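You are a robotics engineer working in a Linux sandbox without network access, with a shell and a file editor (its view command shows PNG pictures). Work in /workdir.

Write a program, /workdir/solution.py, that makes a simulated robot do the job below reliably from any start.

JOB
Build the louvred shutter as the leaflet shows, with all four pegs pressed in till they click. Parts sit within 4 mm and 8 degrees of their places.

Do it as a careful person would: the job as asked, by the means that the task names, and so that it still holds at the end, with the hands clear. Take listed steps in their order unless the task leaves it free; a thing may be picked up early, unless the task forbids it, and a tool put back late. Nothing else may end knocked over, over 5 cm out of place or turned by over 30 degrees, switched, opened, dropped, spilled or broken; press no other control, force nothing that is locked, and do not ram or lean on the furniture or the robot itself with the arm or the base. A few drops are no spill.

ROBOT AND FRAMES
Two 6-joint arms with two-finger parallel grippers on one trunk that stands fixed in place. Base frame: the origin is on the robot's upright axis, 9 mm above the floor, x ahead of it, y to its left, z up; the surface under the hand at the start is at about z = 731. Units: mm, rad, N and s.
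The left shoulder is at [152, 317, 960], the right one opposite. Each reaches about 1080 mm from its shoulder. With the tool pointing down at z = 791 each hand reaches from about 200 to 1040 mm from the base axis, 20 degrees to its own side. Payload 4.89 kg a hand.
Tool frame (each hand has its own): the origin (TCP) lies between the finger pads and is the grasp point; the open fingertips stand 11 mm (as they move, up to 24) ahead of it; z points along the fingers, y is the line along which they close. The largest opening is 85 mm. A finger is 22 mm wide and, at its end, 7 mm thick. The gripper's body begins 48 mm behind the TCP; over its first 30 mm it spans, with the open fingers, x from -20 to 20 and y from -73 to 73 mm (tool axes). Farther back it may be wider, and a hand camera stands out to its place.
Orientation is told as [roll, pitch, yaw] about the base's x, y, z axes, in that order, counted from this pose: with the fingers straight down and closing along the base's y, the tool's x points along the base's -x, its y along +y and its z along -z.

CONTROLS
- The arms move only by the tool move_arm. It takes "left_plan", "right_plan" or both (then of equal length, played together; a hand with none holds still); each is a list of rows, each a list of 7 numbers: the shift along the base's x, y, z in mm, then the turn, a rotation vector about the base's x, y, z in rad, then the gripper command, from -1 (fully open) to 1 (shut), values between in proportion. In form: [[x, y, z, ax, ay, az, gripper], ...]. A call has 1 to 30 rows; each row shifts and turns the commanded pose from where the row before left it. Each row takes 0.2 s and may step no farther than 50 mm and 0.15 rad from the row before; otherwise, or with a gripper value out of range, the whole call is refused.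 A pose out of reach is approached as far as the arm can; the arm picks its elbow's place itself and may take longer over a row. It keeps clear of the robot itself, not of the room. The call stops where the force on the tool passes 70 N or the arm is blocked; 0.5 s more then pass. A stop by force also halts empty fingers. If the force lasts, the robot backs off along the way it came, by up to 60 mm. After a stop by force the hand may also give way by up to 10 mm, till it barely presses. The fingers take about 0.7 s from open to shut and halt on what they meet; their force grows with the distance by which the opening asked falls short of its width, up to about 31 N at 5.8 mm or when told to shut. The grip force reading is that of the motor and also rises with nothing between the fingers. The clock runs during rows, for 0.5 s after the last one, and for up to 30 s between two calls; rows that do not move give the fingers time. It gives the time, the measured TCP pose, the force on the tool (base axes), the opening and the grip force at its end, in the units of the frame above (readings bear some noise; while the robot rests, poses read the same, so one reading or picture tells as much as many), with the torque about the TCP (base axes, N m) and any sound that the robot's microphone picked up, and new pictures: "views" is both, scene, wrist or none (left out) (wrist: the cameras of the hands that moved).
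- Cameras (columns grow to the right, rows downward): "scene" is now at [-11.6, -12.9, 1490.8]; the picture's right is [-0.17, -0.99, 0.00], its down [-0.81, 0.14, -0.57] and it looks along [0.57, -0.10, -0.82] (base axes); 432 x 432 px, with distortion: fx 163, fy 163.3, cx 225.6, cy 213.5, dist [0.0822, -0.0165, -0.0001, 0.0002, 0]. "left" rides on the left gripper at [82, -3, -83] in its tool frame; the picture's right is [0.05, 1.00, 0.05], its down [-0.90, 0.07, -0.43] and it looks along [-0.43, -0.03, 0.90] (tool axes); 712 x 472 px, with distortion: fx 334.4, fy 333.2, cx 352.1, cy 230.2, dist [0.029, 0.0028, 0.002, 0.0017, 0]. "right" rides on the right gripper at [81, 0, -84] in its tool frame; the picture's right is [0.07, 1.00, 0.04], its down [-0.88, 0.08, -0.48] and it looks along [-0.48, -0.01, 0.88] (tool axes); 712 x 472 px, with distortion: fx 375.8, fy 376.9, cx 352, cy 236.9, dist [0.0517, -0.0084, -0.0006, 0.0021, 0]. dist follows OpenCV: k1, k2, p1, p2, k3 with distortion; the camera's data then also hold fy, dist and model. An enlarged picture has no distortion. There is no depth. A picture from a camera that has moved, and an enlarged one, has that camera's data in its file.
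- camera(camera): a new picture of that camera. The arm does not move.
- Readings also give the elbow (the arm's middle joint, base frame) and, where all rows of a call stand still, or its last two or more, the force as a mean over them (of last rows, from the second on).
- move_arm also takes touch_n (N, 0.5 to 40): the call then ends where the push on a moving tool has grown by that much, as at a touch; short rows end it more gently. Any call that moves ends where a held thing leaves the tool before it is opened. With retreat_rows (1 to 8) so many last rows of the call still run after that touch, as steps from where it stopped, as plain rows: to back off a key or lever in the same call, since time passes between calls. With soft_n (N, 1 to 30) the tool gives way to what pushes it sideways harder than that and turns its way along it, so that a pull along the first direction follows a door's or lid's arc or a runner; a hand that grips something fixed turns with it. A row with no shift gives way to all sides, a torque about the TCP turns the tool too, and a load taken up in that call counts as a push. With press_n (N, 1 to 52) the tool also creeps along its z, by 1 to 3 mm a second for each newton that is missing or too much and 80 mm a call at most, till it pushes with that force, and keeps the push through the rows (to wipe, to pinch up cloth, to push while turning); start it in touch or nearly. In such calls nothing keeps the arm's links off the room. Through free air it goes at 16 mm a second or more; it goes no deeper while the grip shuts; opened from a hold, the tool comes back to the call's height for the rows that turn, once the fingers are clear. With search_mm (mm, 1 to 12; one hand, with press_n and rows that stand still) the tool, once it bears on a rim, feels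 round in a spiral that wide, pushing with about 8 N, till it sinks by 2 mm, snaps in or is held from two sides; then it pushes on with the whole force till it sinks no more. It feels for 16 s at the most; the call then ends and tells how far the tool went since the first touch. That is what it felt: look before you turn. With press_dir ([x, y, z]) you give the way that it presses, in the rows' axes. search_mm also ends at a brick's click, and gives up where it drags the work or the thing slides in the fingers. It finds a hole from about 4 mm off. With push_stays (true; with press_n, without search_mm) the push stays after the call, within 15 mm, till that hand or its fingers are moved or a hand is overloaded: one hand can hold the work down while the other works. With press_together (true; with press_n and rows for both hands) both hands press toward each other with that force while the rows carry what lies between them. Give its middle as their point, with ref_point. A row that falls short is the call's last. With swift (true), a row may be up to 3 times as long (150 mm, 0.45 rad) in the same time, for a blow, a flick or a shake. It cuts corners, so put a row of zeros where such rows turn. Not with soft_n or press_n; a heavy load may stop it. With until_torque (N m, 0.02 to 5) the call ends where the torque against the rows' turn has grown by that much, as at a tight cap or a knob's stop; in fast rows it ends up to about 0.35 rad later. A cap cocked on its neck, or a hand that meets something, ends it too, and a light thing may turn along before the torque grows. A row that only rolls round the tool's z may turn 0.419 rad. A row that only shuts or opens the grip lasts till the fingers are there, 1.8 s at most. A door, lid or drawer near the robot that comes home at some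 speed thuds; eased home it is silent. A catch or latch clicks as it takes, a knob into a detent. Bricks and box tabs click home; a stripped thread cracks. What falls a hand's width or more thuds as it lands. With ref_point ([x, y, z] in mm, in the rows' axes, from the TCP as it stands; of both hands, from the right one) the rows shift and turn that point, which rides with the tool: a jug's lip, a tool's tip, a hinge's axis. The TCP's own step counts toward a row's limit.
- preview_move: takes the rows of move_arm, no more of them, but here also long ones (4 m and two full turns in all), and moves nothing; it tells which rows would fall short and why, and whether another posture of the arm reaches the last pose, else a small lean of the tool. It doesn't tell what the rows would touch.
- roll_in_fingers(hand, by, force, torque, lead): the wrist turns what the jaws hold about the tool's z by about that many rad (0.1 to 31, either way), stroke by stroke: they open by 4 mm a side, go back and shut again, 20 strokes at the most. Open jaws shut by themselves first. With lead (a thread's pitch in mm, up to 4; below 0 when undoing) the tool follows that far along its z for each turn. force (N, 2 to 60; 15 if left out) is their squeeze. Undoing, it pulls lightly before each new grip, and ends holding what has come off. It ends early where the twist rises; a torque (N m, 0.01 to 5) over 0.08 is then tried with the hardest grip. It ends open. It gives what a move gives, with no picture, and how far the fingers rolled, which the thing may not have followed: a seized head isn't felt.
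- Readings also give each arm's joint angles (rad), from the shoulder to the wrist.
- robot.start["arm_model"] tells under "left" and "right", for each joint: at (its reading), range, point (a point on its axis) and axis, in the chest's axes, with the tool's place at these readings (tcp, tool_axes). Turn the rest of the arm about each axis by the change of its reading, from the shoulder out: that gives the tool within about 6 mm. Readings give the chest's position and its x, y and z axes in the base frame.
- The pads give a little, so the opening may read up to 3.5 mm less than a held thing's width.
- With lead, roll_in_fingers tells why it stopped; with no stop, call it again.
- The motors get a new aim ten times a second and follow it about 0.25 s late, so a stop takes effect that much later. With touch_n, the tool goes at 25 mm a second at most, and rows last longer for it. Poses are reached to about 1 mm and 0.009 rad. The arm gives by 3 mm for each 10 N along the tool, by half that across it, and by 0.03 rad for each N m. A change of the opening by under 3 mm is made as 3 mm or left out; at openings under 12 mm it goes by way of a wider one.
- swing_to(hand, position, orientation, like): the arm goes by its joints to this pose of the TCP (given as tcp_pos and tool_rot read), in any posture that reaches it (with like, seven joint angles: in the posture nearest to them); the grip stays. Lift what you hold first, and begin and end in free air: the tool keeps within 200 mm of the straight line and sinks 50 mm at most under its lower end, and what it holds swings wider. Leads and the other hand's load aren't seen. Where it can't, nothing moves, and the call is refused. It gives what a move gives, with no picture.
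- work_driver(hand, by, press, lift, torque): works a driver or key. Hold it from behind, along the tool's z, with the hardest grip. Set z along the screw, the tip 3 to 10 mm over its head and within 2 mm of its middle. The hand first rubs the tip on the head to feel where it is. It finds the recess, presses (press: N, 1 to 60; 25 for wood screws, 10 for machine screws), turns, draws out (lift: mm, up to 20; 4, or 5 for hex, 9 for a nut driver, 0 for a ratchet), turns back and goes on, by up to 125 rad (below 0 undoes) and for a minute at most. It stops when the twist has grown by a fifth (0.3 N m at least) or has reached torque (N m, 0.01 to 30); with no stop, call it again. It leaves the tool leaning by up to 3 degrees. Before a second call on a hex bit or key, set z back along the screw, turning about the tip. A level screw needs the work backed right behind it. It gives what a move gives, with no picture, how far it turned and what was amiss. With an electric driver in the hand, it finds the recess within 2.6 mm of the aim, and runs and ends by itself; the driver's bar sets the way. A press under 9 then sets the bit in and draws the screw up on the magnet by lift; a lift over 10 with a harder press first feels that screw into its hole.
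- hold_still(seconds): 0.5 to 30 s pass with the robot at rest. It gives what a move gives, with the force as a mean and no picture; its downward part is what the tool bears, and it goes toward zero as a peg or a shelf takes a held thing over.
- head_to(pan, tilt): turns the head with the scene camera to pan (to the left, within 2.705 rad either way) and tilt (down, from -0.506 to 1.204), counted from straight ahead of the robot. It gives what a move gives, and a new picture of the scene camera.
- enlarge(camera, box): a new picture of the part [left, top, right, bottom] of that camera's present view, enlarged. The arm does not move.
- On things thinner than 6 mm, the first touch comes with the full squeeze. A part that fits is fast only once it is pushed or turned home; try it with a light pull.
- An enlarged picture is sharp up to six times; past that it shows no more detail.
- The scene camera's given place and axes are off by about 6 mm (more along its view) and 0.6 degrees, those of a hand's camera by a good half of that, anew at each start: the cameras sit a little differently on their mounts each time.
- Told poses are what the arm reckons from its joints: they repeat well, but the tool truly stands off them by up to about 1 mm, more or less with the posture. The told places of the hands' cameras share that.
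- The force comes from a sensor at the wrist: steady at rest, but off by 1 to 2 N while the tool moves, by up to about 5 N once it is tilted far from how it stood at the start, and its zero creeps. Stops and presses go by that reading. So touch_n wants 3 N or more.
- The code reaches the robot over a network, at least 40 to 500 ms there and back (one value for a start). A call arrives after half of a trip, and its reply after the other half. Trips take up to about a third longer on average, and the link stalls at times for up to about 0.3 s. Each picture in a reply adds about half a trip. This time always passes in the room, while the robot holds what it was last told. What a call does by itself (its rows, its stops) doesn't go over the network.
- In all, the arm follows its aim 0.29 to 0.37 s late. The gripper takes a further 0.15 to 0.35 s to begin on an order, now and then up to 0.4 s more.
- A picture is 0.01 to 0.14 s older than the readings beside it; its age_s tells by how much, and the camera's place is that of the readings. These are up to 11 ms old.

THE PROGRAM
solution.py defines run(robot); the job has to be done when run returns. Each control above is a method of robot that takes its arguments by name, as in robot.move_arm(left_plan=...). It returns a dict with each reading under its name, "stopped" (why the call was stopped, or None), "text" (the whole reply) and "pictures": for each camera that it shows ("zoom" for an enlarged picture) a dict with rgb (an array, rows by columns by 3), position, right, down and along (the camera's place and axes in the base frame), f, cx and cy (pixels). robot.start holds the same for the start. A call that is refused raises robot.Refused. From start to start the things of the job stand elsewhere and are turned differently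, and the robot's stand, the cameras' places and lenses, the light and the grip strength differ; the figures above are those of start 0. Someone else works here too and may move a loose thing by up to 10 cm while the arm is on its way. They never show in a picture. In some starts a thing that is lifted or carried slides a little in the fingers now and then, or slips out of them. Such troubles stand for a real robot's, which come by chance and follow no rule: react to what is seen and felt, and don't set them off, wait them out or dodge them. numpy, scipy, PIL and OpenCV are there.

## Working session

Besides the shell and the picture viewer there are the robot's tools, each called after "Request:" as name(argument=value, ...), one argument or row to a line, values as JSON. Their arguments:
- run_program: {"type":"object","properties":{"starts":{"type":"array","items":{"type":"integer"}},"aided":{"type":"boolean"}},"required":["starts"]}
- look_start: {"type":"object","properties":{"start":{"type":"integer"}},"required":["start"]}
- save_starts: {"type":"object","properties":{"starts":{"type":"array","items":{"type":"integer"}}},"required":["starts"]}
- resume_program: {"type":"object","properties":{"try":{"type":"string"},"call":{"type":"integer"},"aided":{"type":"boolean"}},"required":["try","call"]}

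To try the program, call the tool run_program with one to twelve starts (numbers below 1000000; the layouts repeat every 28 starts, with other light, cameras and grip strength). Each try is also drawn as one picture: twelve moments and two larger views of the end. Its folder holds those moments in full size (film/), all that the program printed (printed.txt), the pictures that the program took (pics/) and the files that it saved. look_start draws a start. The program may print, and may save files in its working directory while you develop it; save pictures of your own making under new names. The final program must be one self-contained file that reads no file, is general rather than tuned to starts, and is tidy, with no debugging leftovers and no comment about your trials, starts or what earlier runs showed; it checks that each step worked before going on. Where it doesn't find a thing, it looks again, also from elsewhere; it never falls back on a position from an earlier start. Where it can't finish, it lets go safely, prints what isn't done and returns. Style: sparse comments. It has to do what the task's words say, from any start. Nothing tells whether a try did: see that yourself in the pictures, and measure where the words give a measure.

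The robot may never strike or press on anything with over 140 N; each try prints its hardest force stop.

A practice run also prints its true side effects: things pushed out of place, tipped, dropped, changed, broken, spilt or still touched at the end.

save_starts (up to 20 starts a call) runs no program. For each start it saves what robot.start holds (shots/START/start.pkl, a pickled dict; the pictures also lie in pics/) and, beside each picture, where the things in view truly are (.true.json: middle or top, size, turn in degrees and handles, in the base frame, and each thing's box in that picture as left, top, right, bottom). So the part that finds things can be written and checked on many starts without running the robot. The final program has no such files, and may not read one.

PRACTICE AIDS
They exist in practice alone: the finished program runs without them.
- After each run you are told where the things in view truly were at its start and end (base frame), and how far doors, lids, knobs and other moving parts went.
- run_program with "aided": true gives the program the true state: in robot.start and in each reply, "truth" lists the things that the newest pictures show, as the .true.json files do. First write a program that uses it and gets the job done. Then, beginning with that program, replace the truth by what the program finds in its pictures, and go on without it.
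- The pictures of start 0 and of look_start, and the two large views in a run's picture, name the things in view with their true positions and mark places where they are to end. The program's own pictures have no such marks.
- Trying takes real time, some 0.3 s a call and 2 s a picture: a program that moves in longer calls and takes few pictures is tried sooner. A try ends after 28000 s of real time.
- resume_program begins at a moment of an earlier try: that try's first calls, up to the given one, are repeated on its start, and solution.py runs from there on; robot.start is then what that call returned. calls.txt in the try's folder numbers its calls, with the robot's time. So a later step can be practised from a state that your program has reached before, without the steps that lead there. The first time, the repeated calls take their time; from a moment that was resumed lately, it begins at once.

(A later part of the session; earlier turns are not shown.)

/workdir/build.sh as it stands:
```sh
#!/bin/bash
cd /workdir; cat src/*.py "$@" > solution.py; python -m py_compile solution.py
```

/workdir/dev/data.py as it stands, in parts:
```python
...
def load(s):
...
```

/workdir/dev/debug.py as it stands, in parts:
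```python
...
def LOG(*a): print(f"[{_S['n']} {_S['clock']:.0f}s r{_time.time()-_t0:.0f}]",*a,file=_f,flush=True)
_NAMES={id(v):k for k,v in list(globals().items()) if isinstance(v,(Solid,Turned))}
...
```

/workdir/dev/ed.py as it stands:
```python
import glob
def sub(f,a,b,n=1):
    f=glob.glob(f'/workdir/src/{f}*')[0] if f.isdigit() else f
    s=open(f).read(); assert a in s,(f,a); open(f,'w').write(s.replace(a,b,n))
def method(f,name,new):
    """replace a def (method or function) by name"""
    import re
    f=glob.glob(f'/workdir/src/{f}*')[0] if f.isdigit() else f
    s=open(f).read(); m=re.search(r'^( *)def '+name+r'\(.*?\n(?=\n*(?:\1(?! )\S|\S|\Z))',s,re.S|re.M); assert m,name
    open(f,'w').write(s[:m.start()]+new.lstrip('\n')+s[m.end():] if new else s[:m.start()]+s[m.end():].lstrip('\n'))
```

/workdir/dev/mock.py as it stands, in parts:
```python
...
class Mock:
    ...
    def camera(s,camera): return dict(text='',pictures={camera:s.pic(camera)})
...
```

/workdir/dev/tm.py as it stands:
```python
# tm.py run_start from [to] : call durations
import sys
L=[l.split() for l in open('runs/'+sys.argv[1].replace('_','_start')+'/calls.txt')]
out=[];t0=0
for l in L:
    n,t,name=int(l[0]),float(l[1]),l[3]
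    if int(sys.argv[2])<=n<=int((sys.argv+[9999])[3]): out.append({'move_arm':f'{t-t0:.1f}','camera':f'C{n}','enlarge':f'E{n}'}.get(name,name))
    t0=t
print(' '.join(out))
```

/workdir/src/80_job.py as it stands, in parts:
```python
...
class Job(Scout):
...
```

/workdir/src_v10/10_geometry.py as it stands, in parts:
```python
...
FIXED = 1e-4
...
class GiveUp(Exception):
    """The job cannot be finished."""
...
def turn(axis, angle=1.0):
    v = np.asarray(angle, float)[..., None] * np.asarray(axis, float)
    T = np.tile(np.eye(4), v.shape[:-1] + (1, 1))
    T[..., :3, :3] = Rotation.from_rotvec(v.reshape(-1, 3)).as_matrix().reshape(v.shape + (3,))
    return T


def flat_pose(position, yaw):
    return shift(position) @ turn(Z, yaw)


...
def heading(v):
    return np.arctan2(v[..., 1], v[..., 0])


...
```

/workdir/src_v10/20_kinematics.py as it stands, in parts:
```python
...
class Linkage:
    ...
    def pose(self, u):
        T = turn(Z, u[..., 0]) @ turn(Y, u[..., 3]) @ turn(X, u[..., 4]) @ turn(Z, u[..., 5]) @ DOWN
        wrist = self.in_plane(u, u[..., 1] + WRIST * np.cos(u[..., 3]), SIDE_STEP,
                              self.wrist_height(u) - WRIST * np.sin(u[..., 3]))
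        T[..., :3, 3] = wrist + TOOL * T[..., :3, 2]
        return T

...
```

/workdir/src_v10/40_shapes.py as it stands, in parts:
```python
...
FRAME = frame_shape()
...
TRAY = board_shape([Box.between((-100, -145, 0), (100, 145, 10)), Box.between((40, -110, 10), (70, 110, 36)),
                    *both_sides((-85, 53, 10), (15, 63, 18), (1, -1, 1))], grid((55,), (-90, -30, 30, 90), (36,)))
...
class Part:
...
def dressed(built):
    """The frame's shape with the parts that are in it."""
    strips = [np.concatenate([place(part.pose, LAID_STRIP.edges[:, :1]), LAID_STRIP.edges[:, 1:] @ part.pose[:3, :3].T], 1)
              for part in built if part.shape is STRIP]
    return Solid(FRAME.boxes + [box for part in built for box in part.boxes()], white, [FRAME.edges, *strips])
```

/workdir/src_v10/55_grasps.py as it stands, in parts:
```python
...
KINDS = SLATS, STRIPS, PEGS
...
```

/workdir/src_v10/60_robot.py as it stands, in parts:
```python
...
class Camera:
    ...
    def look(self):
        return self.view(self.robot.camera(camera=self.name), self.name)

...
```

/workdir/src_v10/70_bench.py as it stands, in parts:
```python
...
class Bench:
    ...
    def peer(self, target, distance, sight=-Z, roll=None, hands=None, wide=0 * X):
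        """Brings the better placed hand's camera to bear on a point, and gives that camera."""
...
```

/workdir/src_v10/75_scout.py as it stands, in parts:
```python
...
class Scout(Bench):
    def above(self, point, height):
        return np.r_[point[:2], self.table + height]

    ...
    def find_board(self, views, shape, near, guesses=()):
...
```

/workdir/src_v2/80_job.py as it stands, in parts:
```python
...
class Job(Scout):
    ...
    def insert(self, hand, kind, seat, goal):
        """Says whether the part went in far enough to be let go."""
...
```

```bash
cd /workdir && ls runs | tail -20; python dev/tm.py 038_2065 415 445; python dev/tm.py 038_2074 255 310 | head -70; cat runs/038_start2065/printed.txt | head -30
```

```text
036_start2057
036_start2058
036_start2059
036_start2060
036_start2061
036_start2062
037_start2058
038_start2063
038_start2064
038_start2065
038_start2066
038_start2067
038_start2068
038_start2069
038_start2070
038_start2071
038_start2072
038_start2073
038_start2074
039_start2074
E415 6.1 E417 C418 E419 1.7 1.7 1.6 5.5 C424 2.4 C426 3.4 E428 3.0 C430 2.8 C432 4.2 E434 2.7 E436 3.7 E438 4.3 E440 8.8 C442 2.6 C444 3.4
1.1 1.7 1.5 3.9 C259 4.4 C261 1.9 C263 2.2 2.8 2.6 1.7 2.0 3.5 C270 1.9 C272 7.2 E274 E275 E276 E277 7.1 C279 4.3 C281 4.8 C283 7.9 1.8 2.1 2.7 2.0 3.2 2.1 2.1 3.4 6.9 1.2 C295 2.4 C297 7.7 E299 E300 E301 E302 7.3 C304 3.4 C306 5.7 C308 1.9 C310
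Setback: a part slipped from the fingers.
Setback: no peg can be gripped.
Setback: no peg can be gripped.
Setback: no peg can be gripped.
Setback: no peg can be gripped.
Setback: no peg can be gripped.
Setback: no peg can be gripped.
Setback: no peg can be gripped.
Setback: no peg can be gripped.
Setback: no peg can be gripped.
Setback: no peg can be gripped.
Setback: no peg can be gripped.
Stopped: no peg can be gripped.
Not done: 1 of the 4 pegs.
```

```bash
cd /workdir && cat > dev/xresume.py <<'E'


# practice only: go on from a resumed moment with _BUILT parts in place
_survey0=Job.survey
def _survey(j):
    _survey0(j); j.loose=[]
    j.built=[Part(k.shape,s) for k in KINDS for s in k.seats][:_BUILT]
    if _NEAR is not None:
        j.find_board([j.peer(j.above(np.array(_NEAR),50),300).look()],TRAY,np.array(_NEAR))
    LOG('fixtures',[_NAMES[id(k)] for k in j.fixtures])
Job.survey=_survey
_run1=run
def run(robot):
    st=dict(robot.start); st['pictures']={c:robot.camera(camera=c)['pictures'][c] for c in('left','right','scene')}
    st.setdefault('head pan, tilt',[0,0.76])
    class R:
        start=st; Refused=robot.Refused
        def __getattr__(s,n): return getattr(robot,n)
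    _run1(R())
E
python - <<'E'
import pickle,numpy as np
W=pickle.load(open('dev/worlds.pkl','rb'))
for n in (21,2): print(n,W[n]['tray'][:3,3],W[n]['F'][:3,3])
E
printf '_BUILT=13\n_NEAR=(%s)\n' "$(python -c "
import pickle;W=pickle.load(open('dev/worlds.pkl','rb'));print(*W[21]['tray'][:3,3].round(),sep=',')")" > /tmp/par.py; cat /tmp/par.py; ./build.sh dev/debug.py dev/xresume.py /tmp/par.py
```

```text
21 [ 915. -304.  735.] [870.  -9. 735.]
2 [922. 272. 749.] [844. -66. 749.]
_BUILT=13
_NEAR=(915.0,-304.0,735.0)
```

Request:
resume_program(
  try="038_start2065",
  call=441,
  aided=true,
)

```text
start 2065: the program ran to its end; ended at 1216 s after 306 calls; force stops 0; side effects: none; picture: runs/040_start2065/film.png
truly, at the start (base frame, mm): white shutter frame middle [870.0, -9.0, 757.0], turned -82.0 degrees; teal slat middle [770.0, 437.0, 764.0], turned 91.0 degrees; teal slat middle [771.0, 401.0, 764.0], turned 91.0 degrees; teal slat middle [771.0, 365.0, 764.0], turned 91.0 degrees; teal slat middle [772.0, 329.0, 764.0], turned 91.0 degrees; teal slat middle [773.0, 293.0, 764.0], turned 91.0 degrees; teal slat middle [774.0, 257.0, 764.0], turned 91.0 degrees; teal slat middle [775.0, 221.0, 764.0], turned 91.0 degrees; teal slat middle [776.0, 185.0, 764.0], turned 91.0 degrees; white cover strip middle [906.0, -231.0, 758.0], turned 6.0 degrees; white cover strip middle [962.0, -294.0, 758.0], turned 4.0 degrees; wooden peg middle [850.0, -398.0, 752.0], turned 62.0 degrees; wooden peg middle [891.0, -363.0, 766.0], turned 13.0 degrees; wooden peg middle [940.0, -377.0, 765.0], turned -155.0 degrees; wooden peg middle [999.0, -445.0, 742.0], turned -143.0 degrees; slat board middle [773.0, 311.0, 746.0], turned -89.0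 degrees
truly, at the end (base frame, mm): white shutter frame middle [870.0, -8.0, 757.0], turned -82.0 degrees; teal slat middle [868.0, 8.0, 757.0], turned 98.0 degrees; teal slat middle [856.0, 97.0, 757.0], turned 98.0 degrees; teal slat middle [859.0, 67.0, 757.0], turned 98.0 degrees; teal slat middle [865.0, 38.0, 757.0], turned 98.0 degrees; teal slat middle [884.0, -111.0, 757.0], turned 98.0 degrees; teal slat middle [873.0, -22.0, 757.0], turned 98.0 degrees; teal slat middle [881.0, -81.0, 757.0], turned 98.0 degrees; teal slat middle [877.0, -51.0, 757.0], turned 98.0 degrees; white cover strip middle [776.0, -21.0, 782.0], turned 98.0 degrees; white cover strip middle [966.0, 6.0, 782.0], turned 98.0 degrees; folded red t-shirt middle [673.0, 703.0, 766.0], turned -79.0 degrees; folded red t-shirt middle [685.0, 697.0, 744.0], turned -81.0 degrees; slat board middle [773.0, 311.0, 746.0], turned -89.0 degrees; pink wrapped soap middle [924.0, 671.0, 744.0], turned -109.0 degrees; peg board middle [915.0, -304.0, 752.0], turned -84.0 degrees
Setback: the frame was not found.
Setback: the frame was not found.
Setback: the frame was not found.
Setback: the frame was not found.
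Setback: the frame was not found.
Setback: the frame was not found.
Setback: the frame was not found.
Setback: the frame was not found.
Setback: the frame was not found.
Setback: the frame was not found.
Setback: the frame was not found.
Setback: the frame was not found.
Stopped: the frame was not found.
Not done: 8 of the 8 slats.
Not done: 2 of the 2 strips.
Not done: 4 of the 4 pegs.
```

```bash
cd /workdir && python - <<'E'
import sys; sys.path.insert(0,'dev')
from ed import *
sub('dev/xresume.py','''    _survey0(j); j.loose=[]
    j.built=[Part(k.shape,s) for k in KINDS for s in k.seats][:_BUILT]
''','''    global FRAME
    built=[Part(k.shape,s) for k in KINDS for s in k.seats][:_BUILT]; bare=FRAME; FRAME=dressed(built)
    try: _survey0(j)
    finally: FRAME=bare
    j.frame.shape=bare; j.loose=[]; j.built=built
''')
E
grep -n "FRAME" src/50_seeing.py; ./build.sh dev/debug.py dev/xresume.py /tmp/par.py; head -20 runs/040_start2065/log.txt
```

```text
178:    matches = [Match(view, FRAME, pose, 1.2) for view, pose in sightings]
[8 987s r976]   fit spot_frame FRAME 0.42 d [ 7.   8.9 -3.7] r[ 0.7  0.3 -0.1] true [ 0.5 -8.2 20.9]
[13 990s r982]   fit spot_frame FRAME 0.42 d [ 6.2 14.2 -4.5] r[  -0.6    1.  -180. ] true [ 2.   6.  21.6]
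[18 994s r989]   fit spot_frame FRAME 0.40 d [-3.   4.9 -2.3] r[  0.3  -1.3 179.8] true [-3.2 10.2 19.5]
[23 998s r995]   fit spot_frame FRAME 0.27 d [-298.8   93.2  -19.7] r[-0.4  0.2  1.2] true [287.1  98.3  38.4]
[28 1002s r1001]   fit spot_frame FRAME 0.36 d [ 5.7  4.2 -5.4] r[-0.9  0.4 -0.3] true [ 1.7 -4.1 22.3]
[28 1002s r1001] SETBACK survey the frame was not found
[33 1005s r1007]   fit spot_frame FRAME 0.42 d [ 7.   9.  -3.8] r[ 0.7  0.3 -0.1] true [ 0.4 -8.3 20.9]
[38 1009s r1013]   fit spot_frame FRAME 0.42 d [ 6.4 14.3 -4.6] r[  0.6  -1.  180. ] true [ 2.1  6.1 21.7]
[43 1013s r1019]   fit spot_frame FRAME 0.41 d [-3.1  5.  -2.4] r[  0.3  -1.3 179.8] true [-3.3 10.3 19.6]
[48 1017s r1025]   fit spot_frame FRAME 0.26 d [-12.   30.5 -20. ] r[-0.3  0.1  1.1] true [287.3  98.3  38.3]
[53 1021s r1031]   fit spot_frame FRAME 0.36 d [ 5.8  4.2 -5.4] r[-0.9  0.4 -0.3] true [ 1.6 -4.1 22.4]
[53 1021s r1031] SETBACK survey the frame was not found
[58 1024s r1038]   fit spot_frame FRAME 0.42 d [ 7.1  9.  -3.8] r[ 0.7  0.3 -0.1] true [ 0.4 -8.3 20.9]
[63 1028s r1044]   fit spot_frame FRAME 0.42 d [ 6.4 14.  -4.6] r[  -0.6    1.  -180. ] true [ 2.1  5.8 21.6]
[68 1032s r1050]   fit spot_frame FRAME 0.40 d [-3.1  4.9 -2.3] r[  0.4  -1.3 179.8] true [-3.3 10.2 19.5]
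[73 1036s r1057]   fit spot_frame FRAME 0.25 d [ -5.2  30.9 -20.2] r[-0.3  0.2  1.2] true [287.6  97.6  38.7]
[78 1040s r1063]   fit spot_frame FRAME 0.36 d [ 5.7  4.2 -5.4] r[-0.9  0.5 -0.3] true [ 1.7 -4.1 22.3]
[78 1040s r1063] SETBACK survey the frame was not found
[83 1043s r1069]   fit spot_frame FRAME 0.42 d [ 7.   8.9 -3.7] r[ 0.7  0.3 -0.1] true [ 0.5 -8.2 20.9]
[88 1047s r1076]   fit spot_frame FRAME 0.42 d [ 6.4 14.2 -4.6] r[  -0.5    1.  -180. ] true [ 2.1  6.  21.6]
```

Request:
resume_program(
  try="038_start2065",
  call=441,
  aided=true,
)

```text
start 2065: the program ran to its end; ended at 1052 s after 40 calls; force stops 0; side effects: none; picture: runs/041_start2065/film.png
truly, at the start (base frame, mm): white shutter frame middle [870.0, -9.0, 757.0], turned -82.0 degrees; teal slat middle [770.0, 437.0, 764.0], turned 91.0 degrees; teal slat middle [771.0, 401.0, 764.0], turned 91.0 degrees; teal slat middle [771.0, 365.0, 764.0], turned 91.0 degrees; teal slat middle [772.0, 329.0, 764.0], turned 91.0 degrees; teal slat middle [773.0, 293.0, 764.0], turned 91.0 degrees; teal slat middle [774.0, 257.0, 764.0], turned 91.0 degrees; teal slat middle [775.0, 221.0, 764.0], turned 91.0 degrees; teal slat middle [776.0, 185.0, 764.0], turned 91.0 degrees; white cover strip middle [906.0, -231.0, 758.0], turned 6.0 degrees; white cover strip middle [962.0, -294.0, 758.0], turned 4.0 degrees; wooden peg middle [850.0, -398.0, 752.0], turned 62.0 degrees; wooden peg middle [891.0, -363.0, 766.0], turned 13.0 degrees; wooden peg middle [940.0, -377.0, 765.0], turned -155.0 degrees; wooden peg middle [999.0, -445.0, 742.0], turned -143.0 degrees; slat board middle [773.0, 311.0, 746.0], turned -89.0 degrees
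truly, at the end (base frame, mm): white shutter frame middle [870.0, -8.0, 757.0], turned -82.0 degrees; teal slat middle [868.0, 8.0, 757.0], turned 98.0 degrees; teal slat middle [856.0, 97.0, 757.0], turned 98.0 degrees; teal slat middle [859.0, 67.0, 757.0], turned 98.0 degrees; teal slat middle [865.0, 38.0, 757.0], turned 98.0 degrees; teal slat middle [884.0, -111.0, 757.0], turned 98.0 degrees; teal slat middle [873.0, -22.0, 757.0], turned 98.0 degrees; teal slat middle [881.0, -81.0, 757.0], turned 98.0 degrees; teal slat middle [877.0, -51.0, 757.0], turned 98.0 degrees; white cover strip middle [776.0, -21.0, 782.0], turned 98.0 degrees; white cover strip middle [966.0, 6.0, 782.0], turned 98.0 degrees; wooden peg middle [1017.0, -43.0, 754.0], turned 46.0 degrees; wooden peg middle [789.0, -120.0, 784.0], turned 36.0 degrees; wooden peg middle [762.0, 78.0, 784.0], turned -116.0 degrees; wooden peg middle [952.0, 105.0, 784.0], turned -149.0 degrees; folded red t-shirt middle [673.0, 703.0, 766.0], turned -79.0 degrees
EXC ning,h.hold if h.load else None) for h in j.hands]),open(f"f{_S['n']:03d}_{who}.pkl",'wb'))
            ~~~~~~^^^^^^^^^^^^^
KeyError: 140311711782832
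```

```bash
cd /workdir && python - <<'E'
import sys; sys.path.insert(0,'dev')
from ed import *
sub('dev/xresume.py',"FRAME=dressed(built)\n","FRAME=dressed(built); _NAMES[id(FRAME)]='FRAME'; _S['keep']=FRAME\n")
sub('dev/xresume.py',"j.loose=[]; j.built=built\n","j.loose=[]; j.built=built\n    if np.cos(heading(j.frame.pose[:3,0])-np.radians(_YAW))<0: j.frame.pose=j.frame.pose@turn(Z,np.pi)\n")
E
echo "_YAW=-82" >> /tmp/par.py; ./build.sh dev/debug.py dev/xresume.py /tmp/par.py; cat runs/041_start2065/log.txt | head
```

```text
[37 1049s r107]   fit find_leaflet LEAFLET 0.25 d [ 23.  -10.2  -3.2] r[0.  0.1 3.5] 
[37 1049s r107] Traceback (most recent call last):
  File "solution.py", line 2157, in run
    try: _run(_Spy(robot))
         ~~~~^^^^^^^^^^^^^
  File "solution.py", line 2071, in run
    job.assemble()
    ~~~~~~~~~~~~^^
  File "solution.py", line 2061, in assemble
    self.persist(self.survey)
```

Request:
resume_program(
  try="038_start2065",
  call=441,
  aided=true,
)

```text
start 2065: the program ran to its end; ended at 5004 s after 1576 calls; force stops 0; side effects: none; picture: runs/042_start2065/film.png
truly, at the start (base frame, mm): white shutter frame middle [870.0, -9.0, 757.0], turned -82.0 degrees; teal slat middle [770.0, 437.0, 764.0], turned 91.0 degrees; teal slat middle [771.0, 401.0, 764.0], turned 91.0 degrees; teal slat middle [771.0, 365.0, 764.0], turned 91.0 degrees; teal slat middle [772.0, 329.0, 764.0], turned 91.0 degrees; teal slat middle [773.0, 293.0, 764.0], turned 91.0 degrees; teal slat middle [774.0, 257.0, 764.0], turned 91.0 degrees; teal slat middle [775.0, 221.0, 764.0], turned 91.0 degrees; teal slat middle [776.0, 185.0, 764.0], turned 91.0 degrees; white cover strip middle [906.0, -231.0, 758.0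], turned 6.0 degrees; white cover strip middle [962.0, -294.0, 758.0], turned 4.0 degrees; wooden peg middle [850.0, -398.0, 752.0], turned 62.0 degrees; wooden peg middle [891.0, -363.0, 766.0], turned 13.0 degrees; wooden peg middle [940.0, -377.0, 765.0], turned -155.0 degrees; wooden peg middle [999.0, -445.0, 742.0], turned -143.0 degrees; slat board middle [773.0, 311.0, 746.0], turned -89.0 degrees
truly, at the end (base frame, mm): white shutter frame middle [870.0, -8.0, 757.0], turned -82.0 degrees; teal slat middle [868.0, 8.0, 757.0], turned 98.0 degrees; teal slat middle [856.0, 97.0, 757.0], turned 98.0 degrees; teal slat middle [859.0, 67.0, 757.0], turned 98.0 degrees; teal slat middle [865.0, 38.0, 757.0], turned 98.0 degrees; teal slat middle [884.0, -111.0, 757.0], turned 98.0 degrees; teal slat middle [873.0, -22.0, 757.0], turned 98.0 degrees; teal slat middle [881.0, -81.0, 757.0], turned 98.0 degrees; teal slat middle [877.0, -51.0, 757.0], turned 98.0 degrees; white cover strip middle [776.0, -21.0, 782.0], turned 98.0 degrees; white cover strip middle [966.0, 6.0, 782.0], turned 98.0 degrees; folded red t-shirt middle [673.0, 703.0, 766.0], turned -79.0 degrees; folded red t-shirt middle [685.0, 697.0, 744.0], turned -81.0 degrees; pink wrapped soap middle [924.0, 671.0, 744.0], turned -109.0 degrees; green soap dish middle [901.0, 812.0, 742.0], turned -32.0 degrees; slat board middle [773.0, 311.0, 746.0], turned -89.0 degrees
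Setback: no peg was found.
Setback: no peg was found.
Setback: no peg was found.
Setback: no peg was found.
Setback: no peg was found.
Setback: no peg was found.
Setback: no peg was found.
Setback: no peg was found.
Setback: no peg was found.
Setback: no peg was found.
Setback: no peg was found.
Setback: no peg was found.
Stopped: no peg was found.
Not done: 1 of the 4 pegs.
```

```bash
cd /workdir && head -70 runs/042_start2065/log.txt | cut -c1-200
```

```text
[37 1048s r105] survey [871.6  -8.7 744.3] r[  0.    0.  -80.8] loose ['ST'] ['LEAFLET', 'TRAY']
[39 1058s r113] fixtures ['LEAFLET', 'TRAY']
[41 1062s r119]   fit fit_frame WORK 0.72 d [-1.9 -0.9 -0.1] r[ 0.1 -0.1  0.3] 
[41 1062s r119]   fit fit_frame WORK 0.72 d [-1.9 -0.9 -0.1] r[ 0.1 -0.1  0.3] 
[41 1062s r119]   fit fit_frame WORK 0.27 d [ 4.4 -0.9  0.6] r[ 0.  -0.   0.2] 
[41 1062s r119]   fit fit_frame WORK 0.25 d [ 0.1 -0.8  0.5] r[ 0.  -0.   0.2] 
[41 1062s r119]   fit fit_frame WORK 0.27 d [-5.1 -1.1  0.5] r[ 0.  -0.   0.2] 
[41 1062s r119]   fit fit_frame WORK 0.24 d [-1.4 -0.7  0.4] r[ 0.  -0.   0.2] 
[41 1062s r119]   fit fit_frame WORK 0.23 d [-0.2  0.7  0.5] r[ 0.  -0.   0.2] 
[41 1062s r119]   fit fit_frame WORK 0.25 d [-3.   0.6  0.6] r[ 0.  -0.   0.2] 
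[41 1062s r119]   fit fit_frame WORK 0.21 d [-1.8  0.8  0.6] r[0.  0.  0.2] 
[41 1062s r119]   fit fit_frame WORK 0.27 d [-0.   0.5  0.5] r[ 0.  -0.   0.2] 
[41 1062s r119]   fit fit_frame WORK 0.19 d [-2.5  1.   0.6] r[0.  0.  0.2] 
[41 1062s r119]   fit recheck_strip LAID_STRIP 0.88 d [-0.4  0.4  0.1] r[ 0.  -0.   0.2] 
[47 1073s r134]   fit confirm_peg PEG 0.25 d [-22.3  -0.2   5.1] r[ 1.  16.4  0. ] true [-31.  -81.3 170.4]
[69 1123s r202]   fit confirm_peg PEG 0.23 d [-26.1  -1.4   2.8] r[-3.6 25.2  0.1] true [ -70.  -209.1  212.2]
[81 1149s r236]   fit confirm_peg PEG 0.54 d [-1.8 -0.6 15.9] r[ 2.4 -8.7  0.2] true [  3.2   1.1 -10.4]
[81 1149s r237]   fit confirm_peg PEG 0.60 d [-1.5  2.1 16.5] r[ 6.  9. -0.] true [-0.5 -1.2 -0.2]
[85 1158s r249]   fit confirm_peg PEG 0.52 d [  3.9   2.9 -14.5] r[2.3 5.6 0. ] true [-1.3 -0.3 21. ]
[85 1158s r250]   fit confirm_peg PEG 0.74 d [-4.7  2.3 13.9] r[ 5.1 17.2 -0.3] true [-0.  -0.4  2.3]
[91 1168s r264]   fit confirm_peg PEG 0.61 d [  0.8   1.  -12.4] r[-3.9 11.9  0.2] true [-1.9 -1.2 19.3]
[91 1168s r265]   fit confirm_peg PEG 0.83 d [-3.7  2.1 14.3] r[ 3.8 16.9 -0.1] true [ 1.  -1.   1.7]
[142 1282s r424]   fit confirm_peg PEG 0.22 d [-11.8  -0.4  -4.9] r[-5.1 -4.8  0.1] 
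[146 1289s r432]   fit confirm_peg PEG 0.62 d [-0.2  0.5 -3.4] r[ 1.4 -0.4 -0. ] 
[146 1289s r433]   fit confirm_peg PEG 0.28 d [ -4.1  -1.  -20.7] r[-3.  11.9  0. ] 
[162 1323s r477]   fit confirm_peg PEG 0.60 d [ 1.6  0.1 -8. ] r[-0.1  9.  -0. ] true [-1.4 -1.4 18.6]
[162 1323s r478]   fit confirm_peg PEG 0.74 d [-3.7  0.5  7.6] r[ 2.3 14.3  0.1] true [-0.4 -1.5  4.5]
[186 1383s r547] find PEG missing 1 
[186 1383s r547] SETBACK plan_pick no peg was found
[188 1388s r551]   fit fit_frame WORK 0.74 d [1.5 0.7 0.2] r[ 0.  -0.  -0.1] 
[188 1388s r552]   fit fit_frame WORK 0.74 d [1.5 0.7 0.2] r[ 0.  -0.  -0.1] 
[188 1388s r552]   fit fit_frame WORK 0.27 d [-2.6  0.8  0.3] r[ 0. -0. -0.] 
[188 1388s r552]   fit fit_frame WORK 0.28 d [-0.5  0.7  0.2] r[ 0.   0.  -0.1] 
[188 1388s r552]   fit fit_frame WORK 0.26 d [-0.7  0.8  0.2] r[ 0. -0. -0.] 
[188 1388s r552]   fit fit_frame WORK 0.27 d [4.5 0.7 0.2] r[ 0.   0.  -0.1] 
[188 1388s r552]   fit fit_frame WORK 0.26 d [0.  0.7 0.2] r[ 0. -0. -0.] 
[188 1388s r552]   fit fit_frame WORK 0.22 d [0.  0.7 0.2] r[ 0. -0. -0.] 
[188 1388s r552]   fit fit_frame WORK 0.27 d [-2.   0.7  0.3] r[ 0. -0. -0.] 
[188 1388s r552]   fit fit_frame WORK 0.22 d [1.8 0.7 0.2] r[ 0. -0.  0.] 
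[188 1388s r552]   fit fit_frame WORK 0.74 d [2.3 0.7 0.2] r[ 0.  -0.  -0.1] 
[190 1390s r555]   fit fit_frame WORK 0.73 d [-0.1  0.2  0.1] r[ 0. -0. -0.] 
[190 1390s r555]   fit fit_frame WORK 0.73 d [-0.1  0.2  0.1] r[ 0. -0. -0.] 
[190 1390s r555]   fit fit_frame WORK 0.25 d [-3.9  0.3  0.2] r[ 0.  -0.   0.1] 
[190 1390s r555]   fit fit_frame WORK 0.27 d [-1.8  0.3  0.2] r[ 0. -0.  0.] 
[190 1390s r555]   fit fit_frame WORK 0.25 d [-2.3  0.2  0.1] r[ 0.  -0.   0.1] 
[190 1390s r555]   fit fit_frame WORK 0.24 d [3.2 0.4 0.1] r[0.  0.  0.1] 
[190 1390s r555]   fit fit_frame WORK 0.25 d [-1.5  0.2  0.1] r[ 0.  -0.   0.1] 
[190 1390s r555]   fit fit_frame WORK 0.22 d [2.9 0.2 0. ] r[ 0.  -0.   0.1] 
[190 1390s r555]   fit fit_frame WORK 0.26 d [-3.5  0.3  0.1] r[ 0. -0.  0.] 
[190 1390s r555]   fit fit_frame WORK 0.21 d [0.6 0.2 0.1] r[ 0. -0.  0.] 
[190 1390s r555]   fit fit_frame WORK 0.73 d [0.7 0.2 0.1] r[ 0. -0. -0.] 
[192 1394s r559]   fit sitting PEG 0.21 d [ 0.2 -0.9 -3.7] r[ 0.5  0.1 -0. ] true [-42.   42.4 -36.2]
[194 1397s r563]   fit fit_frame WORK 0.75 d [ 0.3 -1.6 -0.2] r[ 0.  -0.1  0. ] 
[194 1397s r563]   fit fit_frame WORK 0.75 d [ 0.3 -1.6 -0.2] r[ 0.  -0.1  0. ] 
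[194 1397s r563]   fit fit_frame WORK 0.29 d [ 0.5 -1.7  0.2] r[ 0.  -0.   0.1] 
[194 1397s r563]   fit fit_frame WORK 0.29 d [ 1.7 -1.6  0.2] r[ 0.  -0.   0.1] 
[194 1397s r563]   fit fit_frame WORK 0.27 d [-3.4 -1.7  0.1] r[ 0.  -0.   0.1] 
[194 1397s r564]   fit fit_frame WORK 0.29 d [ 1.6 -1.6  0.2] r[ 0. -0.  0.] 
[194 1397s r564]   fit fit_frame WORK 0.26 d [-2.8  0.9  0.3] r[ 0. -0.  0.] 
[194 1397s r564]   fit fit_frame WORK 0.27 d [-0.1  0.9  0.3] r[ 0.  -0.   0.1] 
[194 1397s r564]   fit fit_frame WORK 0.22 d [-2.3  0.9  0.3] r[ 0. -0.  0.] 
[194 1397s r564]   fit fit_frame WORK 0.28 d [-0.   0.8  0.2] r[ 0.  -0.   0.1] 
[194 1397s r564]   fit fit_frame WORK 0.21 d [-2.   0.8  0.3] r[ 0.  0. -0.] 
[194 1397s r564]   fit recheck_strip LAID_STRIP 0.88 d [-0.3  0.1  0. ] r[ 0.  -0.   0.1] 
[223 1462s r649]   fit confirm_peg PEG 0.59 d [ 0.4  0.8 -3.2] r[ 1.8  1.2 -0. ] true [2.6 0.6 9.2]
[223 1462s r650]   fit confirm_peg PEG 0.83 d [-3.7  2.5 15.8] r[ 3.9 16.9 -0.2] true [ 1.  -1.4  1.2]
[267 1567s r782]   fit confirm_peg PEG 0.64 d [  1.7  -0.3 -10.9] r[-1.2  3.1  0.1] true [ 1.  -0.5 19.3]
[267 1567s r783]   fit confirm_peg PEG 0.83 d [-3.9 -0.3 12.8] r[ 1.5 16.4  0. ] true [ 0.1 -0.1  1.5]
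[271 1575s r793]   fit confirm_peg PEG 0.70 d [ 1.7 -0.2 -7.8] r[ 1.8  0.9 -0. ] true [ 2.7 -0.3 17. ]
[271 1575s r794]   fit confirm_peg PEG 0.91 d [-4.9 -0.8 11.1] r[ 1.6 16.9 -0. ] true [-0.2 -0.3  2.3]
```

```bash
cd /workdir && cat > dev/xresume.py <<'E'


# practice only: go on from a resumed moment with _BUILT parts in place
_survey0=Job.survey; _adjust0=adjust_mount
def _adjust(sightings,pose,spread,ms):
    if spread[0]!=30: return _adjust0(sightings,pose,spread,ms)
    return _adjust0(sightings,flat_pose(np.array(_FRAME,float),heading(pose[:3,0])),(.5,.5,FIXED,FIXED,FIXED,.05),ms)
adjust_mount=_adjust
_ff=Job.find_frame
def _find_frame(j):
    _ff(j); j.frame.pose=flat_pose(np.array(_FRAME,float),np.radians(_YAW))
Job.find_frame=_find_frame
def _survey(j):
    global FRAME
    built=[Part(k.shape,s) for k in KINDS for s in k.seats][:_BUILT]; bare=FRAME; FRAME=dressed(built); _NAMES[id(FRAME)]='FRAME'; _S['keep']=FRAME
    try: _survey0(j)
    finally: FRAME=bare
    j.frame.shape=bare; j.loose=[]; j.built=built
    j.find_board([j.peer(j.above(np.array(_NEAR),50),300).look()],TRAY,np.array(_NEAR))
    LOG('fixtures',[_NAMES[id(k)] for k in j.fixtures],[h.camera.mount*(1,1,1,1e3,1e3,1e3) for h in j.hands],j.scene.mount*(1,1,1,1e3,1e3,1e3))
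    j.hands[0].lost_at=np.array(_LOST,float)
Job.survey=_survey
def _persist(self,step,*args):
    for self.setbacks in range(_FIRST*(step!=self.survey),6):
        try: return step(*args)
        except (Setback,self.robot.Refused) as setback: reason=str(setback); print(f"Setback: {reason}.")
    raise GiveUp(reason)
Job.persist=_persist
_run1=run
def run(robot):
    st=dict(robot.start); st['pictures']={c:robot.camera(camera=c)['pictures'][c] for c in('left','right','scene')}
    st.setdefault('head pan, tilt',[0,0.76])
    class R:
        start=st; Refused=robot.Refused
        def __getattr__(s,n): return getattr(robot,n)
    _run1(R())
E
printf '_FRAME=(870,-8,735)\n_LOST=(985,-85,800)\n_FIRST=0\n' >> /tmp/par.py; ./build.sh dev/debug.py dev/xresume.py /tmp/par.py; sed -n 170,200p src/50_seeing.py
```

```text
        best = max(fit(views, shape, pose, spread, reach, others), best, key=lambda found: found[1])
        if best[1] > enough:
            break
    return best


def adjust_mount(sightings, frame, frame_spread, mount_spread):
    """The frame pose and the camera's correction that explain all (view, fitted pose) pairs, and the least support."""
    matches = [Match(view, FRAME, pose, 1.2) for view, pose in sightings]
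    spread = np.r_[frame_spread, mount_spread]
    x = np.zeros(12)
    for softness in (200, 6, 3):
        x = solve(lambda x: np.concatenate([m.misses(nudged(frame, x), nudged(m.view.told, x[6:])) for m in matches]),
                  0.3 * np.concatenate([m.trust for m in matches]), spread, x, softness)
    frame = nudged(frame, x)
    return frame, x[6:], min(m.agreeing(frame, nudged(m.view.told, x[6:])).sum() / max(m.sought, 1) for m in matches)


def stands_out(views, pose, others):
    """Near 1 where a peg's outline encloses something redder than what lies on every side of it."""
    view = min(views, key=lambda v: length(v.project(at(pose)) / v.size - 0.5))
    p, _, out = np.swapaxes(PEG.outline(place(inv(pose), at(view.pose))), 0, 1)
    seen = view.sees(place(pose, p - 2 * out), others)
    if seen.sum() < 20:
        return 0.0
    p, out = p[seen], out[seen]
    inner, *outer = (view.sample(view.project(place(pose, p + k * out))) for k in (-2, 2.5, 6))
    redder = np.clip((reddish(inner) - reddish(np.array(outer))) / 0.4, -1, 1).mean(0)
    sides = np.maximum(out @ out[::4].T, 0) ** 4
    return ramp((redder @ sides / sides.sum(0)).min(), -0.3, 0.9) * ramp(inner[:, 0], 25, 50).mean()
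```

Request:
resume_program(
  try="038_start2065",
  call=441,
  aided=true,
)

```text
start 2065: the program ran to its end; ended at 1329 s after 133 calls; force stops 0; side effects: none; picture: runs/043_start2065/film.png
truly, at the start (base frame, mm): white shutter frame middle [870.0, -9.0, 757.0], turned -82.0 degrees; teal slat middle [770.0, 437.0, 764.0], turned 91.0 degrees; teal slat middle [771.0, 401.0, 764.0], turned 91.0 degrees; teal slat middle [771.0, 365.0, 764.0], turned 91.0 degrees; teal slat middle [772.0, 329.0, 764.0], turned 91.0 degrees; teal slat middle [773.0, 293.0, 764.0], turned 91.0 degrees; teal slat middle [774.0, 257.0, 764.0], turned 91.0 degrees; teal slat middle [775.0, 221.0, 764.0], turned 91.0 degrees; teal slat middle [776.0, 185.0, 764.0], turned 91.0 degrees; white cover strip middle [906.0, -231.0, 758.0], turned 6.0 degrees; white cover strip middle [962.0, -294.0, 758.0], turned 4.0 degrees; wooden peg middle [850.0, -398.0, 752.0], turned 62.0 degrees; wooden peg middle [891.0, -363.0, 766.0], turned 13.0 degrees; wooden peg middle [940.0, -377.0, 765.0], turned -155.0 degrees; wooden peg middle [999.0, -445.0, 742.0], turned -143.0 degrees; slat board middle [773.0, 311.0, 746.0], turned -89.0 degrees
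truly, at the end (base frame, mm): white shutter frame middle [872.0, -6.0, 757.0], turned -81.0 degrees; teal slat middle [869.0, 9.0, 757.0], turned 99.0 degrees; teal slat middle [856.0, 98.0, 757.0], turned 99.0 degrees; teal slat middle [860.0, 68.0, 757.0], turned 99.0 degrees; teal slat middle [866.0, 39.0, 757.0], turned 99.0 degrees; teal slat middle [887.0, -110.0, 757.0], turned 99.0 degrees; teal slat middle [875.0, -21.0, 757.0], turned 99.0 degrees; teal slat middle [884.0, -80.0, 757.0], turned 99.0 degrees; teal slat middle [879.0, -50.0, 757.0], turned 99.0 degrees; white cover strip middle [777.0, -21.0, 782.0], turned 99.0 degrees; white cover strip middle [967.0, 8.0, 782.0], turned 99.0 degrees; wooden peg middle [982.0, -91.0, 784.0], turned -89.0 degrees; wooden peg middle [792.0, -120.0, 784.0], turned 37.0 degrees; wooden peg middle [762.0, 78.0, 784.0], turned -115.0 degrees; wooden peg middle [952.0, 107.0, 784.0], turned -149.0 degrees; folded red t-shirt middle [673.0, 703.0, 766.0], turned -79.0 degrees
Setback: no peg can be gripped.
```

```bash
cd /workdir && grep -v "fit fit_frame" runs/043_start2065/log.txt | cut -c1-220; grep -i "truly\|frame" runs/038_start2074/*.txt | head -5 | cut -c1-300; ls runs/038_start2074
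```

```text
[9 987s r34]   fit find_leaflet LEAFLET 0.24 d [23.4 -9.8 -3. ] r[0.  0.1 3.6] 
[37 1050s r120] survey [870.4  -7.4 735. ] r[  0.   -0.  -81.9] loose ['ST'] ['LEAFLET', 'TRAY']
[39 1061s r131] fixtures ['LEAFLET', 'TRAY'] [array([-2. , -0.4,  3. ,  5. ,  4.2, -1.4]), array([-2.3,  1.1,  4. , -4.8, -6.3,  1.5])] [-1.1 -5.3 -4.6 -9.6  2.4 -7.8]
[41 1065s r137]   fit recheck_strip LAID_STRIP 0.88 d [-0.2  0.3  0.1] r[ 0.  -0.1  0.2] 
[47 1077s r155]   fit confirm_peg PEG 0.75 d [ 0.5  0.2 -2.7] r[-0.6  0.9  0. ] true [ 1.5  0.1 20.1]
[47 1077s r156]   fit confirm_peg PEG 0.90 d [-3.1  0.8  4.4] r[ 2.2 15.4 -0. ] true [-0.5 -0.3  0.6]
[47 1077s r156] find PEG missing 0 [1017  -43  755]
[47 1077s r164] drag False to [1016.7  -42.7  754.7]
[53 1107s r202] feel left [-0.3  0.2  0. ] F[-0.1 -1.4  0.6]
[54 1109s r217] jaws left 0 -> 24.0 at [849.8 139.  791. ] tilt 0 cam [ 1.   0.1 -0. ]
[55 1112s r259] feel left [-1.3  0.4  0. ] F[ 4.5 -1.9  0.1]
[56 1114s r268] jaws left 36 -> 35.6 at [811.1 148.1 791.1] tilt 0 cam [1.  0.1 0. ]
[57 1116s r271] haul FRAME [-38.9   9.5   0. ] -> [-37.6   9.1   0. ]
[57 1116s r271] SETBACK plan_pick no peg can be gripped
[63 1126s r288]   fit sitting PEG 0.10 d [0.8 0.8 5.3] r[-0.6  0.3 -0. ] true [-26.7  72.5 -34.5]
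[65 1129s r294]   fit recheck_strip LAID_STRIP 0.94 d [-0.3  0.   0. ] r[ 0. -0.  0.] 
[72 1149s r330]   fit confirm_peg PEG 0.56 d [ 0.6  0.7 -2.6] r[ 1.3  0.8 -0. ] true [ 1.4 -0.3 20.6]
[72 1149s r331]   fit confirm_peg PEG 0.84 d [-3.2  0.8  3.9] r[ 2.8 15.6 -0. ] true [-0.2 -0.4  0.6]
[72 1149s r331] find PEG missing 0 [1017  -43  755]
[72 1149s r333] plan_pick right [1016.9  -42.5  754.6] grasp 244 [ 19.9   0.  -21.9] w8 tilt 45 cam [0.6 0.4 0.7]
[78 1165s r356] feel left [ 0.  -0.4  0.2] F[ 0.6 -1.7 -0.5]
[79 1167s r359] jaws right 0 -> 7.6 at [1007.7  -54.7  780. ] tilt 45 cam [0.6 0.4 0.7]
[80 1169s r368] plan_handover [ 780. -250.  825.] r[-37.6 -89.9 -60. ] (np.int64(3), np.int64(0))
[85 1195s r408]   fit measure_hold PEG 0.89 d [ 4.1 -4.6 -9.7] r[13.1  7.5 -0.3] true [ 0.6  0.3 -0.6]
[87 1201s r417] feel left [-0.4  0.9 -0.3] F[ 1.4 -1.4  3.2]
[88 1203s r420] jaws left 0 -> 15.9 at [ 770.8 -220.2  836.5] tilt 47 cam [-0.6  0.5 -0.5]
[89 1205s r422] jaws right 18 -> 18.4 at [ 785.2 -271.1  845.3] tilt 34 cam [ 0.5 -0.7 -0.5]
[91 1207s r427]   fit check_hold PEG 0.66 d [-0.6  0.1 -0.2] r[-0.6 -2.5 -0. ] true [ 1.   0.  -0.4]
[94 1220s r445]   fit recheck_strip LAID_STRIP 0.95 d [-0.1 -0.   0. ] r[ 0. -0. -0.] 
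[98 1236s r467]   fit check_hold PEG 0.93 d [-0.   0.1  0. ] r[-0.6  0.1 -0. ] true [ 0.1 -0.5 -0.8]
[100 1236s r469]   fit insert_peg STRIP 0.67 d [-0.4 -0.4  0.2] r[ 0.9 -0.1  0.2] true [ 0.4 -1.2 -0.6]
[102 1241s r549] feel left [ 0.4 -0.  -0. ] F[ 0.1 -3.   5. ] load [98.5 96.5 66. ]
[103 1242s r557] feel left [ 0.9 -0.1  0.1] F[-2.2 -1.5  3.9] load [98.7 96.9 65.8]
[104 1244s r568]   ! left stopped in row 4 (left hand): touch  F [0.6, -2.0, 2.9] op 15.9
[104 1244s r568] feel left [ 0.5 -0.  -4.9] F[ 0.6 -2.   2.9] load [98.8 96.9 57.9]
[105 1245s r573] jaws left 23 -> 22.7 at [941.8 -73.4 824.1] tilt 48 cam [ 0.5 -0.4  0.7]
[111 1262s r589]   fit sitting PEG 0.98 d [-0.1  1.1  6.4] r[-0.8  0.1  0. ] true [ 0.3 -1.3  1.6]
[114 1277s r605]   ! right stopped in row 9 (right hand): touch  F [-1.0, -0.6, 2.1] op 0.0
[114 1277s r605] feel left [ -0.2  -0.  -11.2] F[-1.  -0.6  2.1]
[115 1281s r622]   ! right  ['heard: snap'] F [-3.7, -2.3, 15.7] op 0.0
[115 1281s r622] play PRESS [953.3 -78.7 829.1] F[-3.7 -2.3 15.7] op 0.0 {'stopped': None, 'heard': 'snap'}
[117 1284s r631] fill DONE 14
[125 1313s r655] feel left [-0.3  0.  -0.1] F[ 1.1 -1.3  0.7]
[126 1315s r663] jaws left 0 -> 24.0 at [812.7 148.6 791. ] tilt 0 cam [ 1.   0.2 -0. ]
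[127 1318s r693] feel left [ 0.1 -0.4  0.1] F[-3.5  0.3  0.8]
[128 1320s r699] jaws left 36 -> 35.6 at [850.4 139.9 790.9] tilt 0 cam [ 1.   0.2 -0. ]
[129 1322s r700] haul FRAME [37.6 -9.1 -0. ] -> [-0.1  0.4  0. ]
[130 1329s r704] end
calls.txt
film
film.png
pics
printed.txt
solution.py
```

```bash
cd /workdir && python - <<'E' > /tmp/par.py
import pickle,numpy as np
W=pickle.load(open('dev/worlds.pkl','rb'))[2]
print(f"_BUILT=9\n_NEAR=(890,275,734)\n_YAW={np.degrees(np.arctan2(W['F'][1,0],W['F'][0,0])):.1f}\n_FRAME=({W['F'][0,3]},{W['F'][1,3]},734)\n_LOST=(1000,215,800)\n_FIRST=0")
E
cat /tmp/par.py;  ./build.sh dev/debug.py dev/xresume.py /tmp/par.py
```

```text
_BUILT=9
_NEAR=(890,275,734)
_YAW=-99.0
_FRAME=(844.0,-66.0,734)
_LOST=(1000,215,800)
_FIRST=0
```

Request:
resume_program(
  try="038_start2074",
  call=303,
  aided=true,
)

```text
start 2074: the program ran to its end; ended at 1517 s after 345 calls; force stops 0; side effects: none; picture: runs/044_start2074/film.png
truly, at the start (base frame, mm): white shutter frame middle [844.0, -66.0, 757.0], turned -99.0 degrees; teal slat middle [694.0, -328.0, 764.0], turned 165.0 degrees; teal slat middle [729.0, -337.0, 764.0], turned 165.0 degrees; teal slat middle [764.0, -346.0, 764.0], turned 165.0 degrees; teal slat middle [799.0, -355.0, 764.0], turned 165.0 degrees; teal slat middle [833.0, -364.0, 764.0], turned 165.0 degrees; teal slat middle [868.0, -373.0, 764.0], turned 165.0 degrees; teal slat middle [903.0, -382.0, 764.0], turned 165.0 degrees; teal slat middle [938.0, -391.0, 764.0], turned 165.0 degrees; white cover strip middle [1001.0, 226.0, 758.0], turned 72.0 degrees; white cover strip middle [930.0, 269.0, 758.0], turned 74.0 degrees; slat board middle [816.0, -360.0, 746.0],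 turned -15.0 degrees
truly, at the end (base frame, mm): white shutter frame middle [843.0, -65.0, 757.0], turned -99.0 degrees; teal slat middle [858.0, 39.0, 756.0], turned 81.0 degrees; teal slat middle [854.0, 10.0, 756.0], turned -99.0 degrees; teal slat middle [837.0, -109.0, 756.0], turned -99.0 degrees; teal slat middle [827.0, -168.0, 756.0], turned 81.0 degrees; teal slat middle [832.0, -139.0, 756.0], turned 81.0 degrees; teal slat middle [850.0, -20.0, 756.0], turned 81.0 degrees; teal slat middle [841.0, -79.0, 756.0], turned 81.0 degrees; teal slat middle [845.0, -50.0, 756.0], turned 81.0 degrees; white cover strip middle [938.0, -79.0, 782.0], turned -99.0 degrees; white cover strip middle [748.0, -51.0, 782.0], turned -99.0 degrees; wooden peg middle [953.0, 19.0, 784.0], turned 120.0 degrees; wooden peg middle [923.0, -179.0, 783.0], turned -167.0 degrees; folded red t-shirt middle [911.0, 701.0, 765.0], turned -95.0 degrees; folded red t-shirt middle [921.0, 692.0, 744.0], turned -98.0 degrees
Setback: no strip can be gripped.
Setback: no strip can be gripped.
Setback: no strip can be gripped.
Setback: the fingers met something.
```

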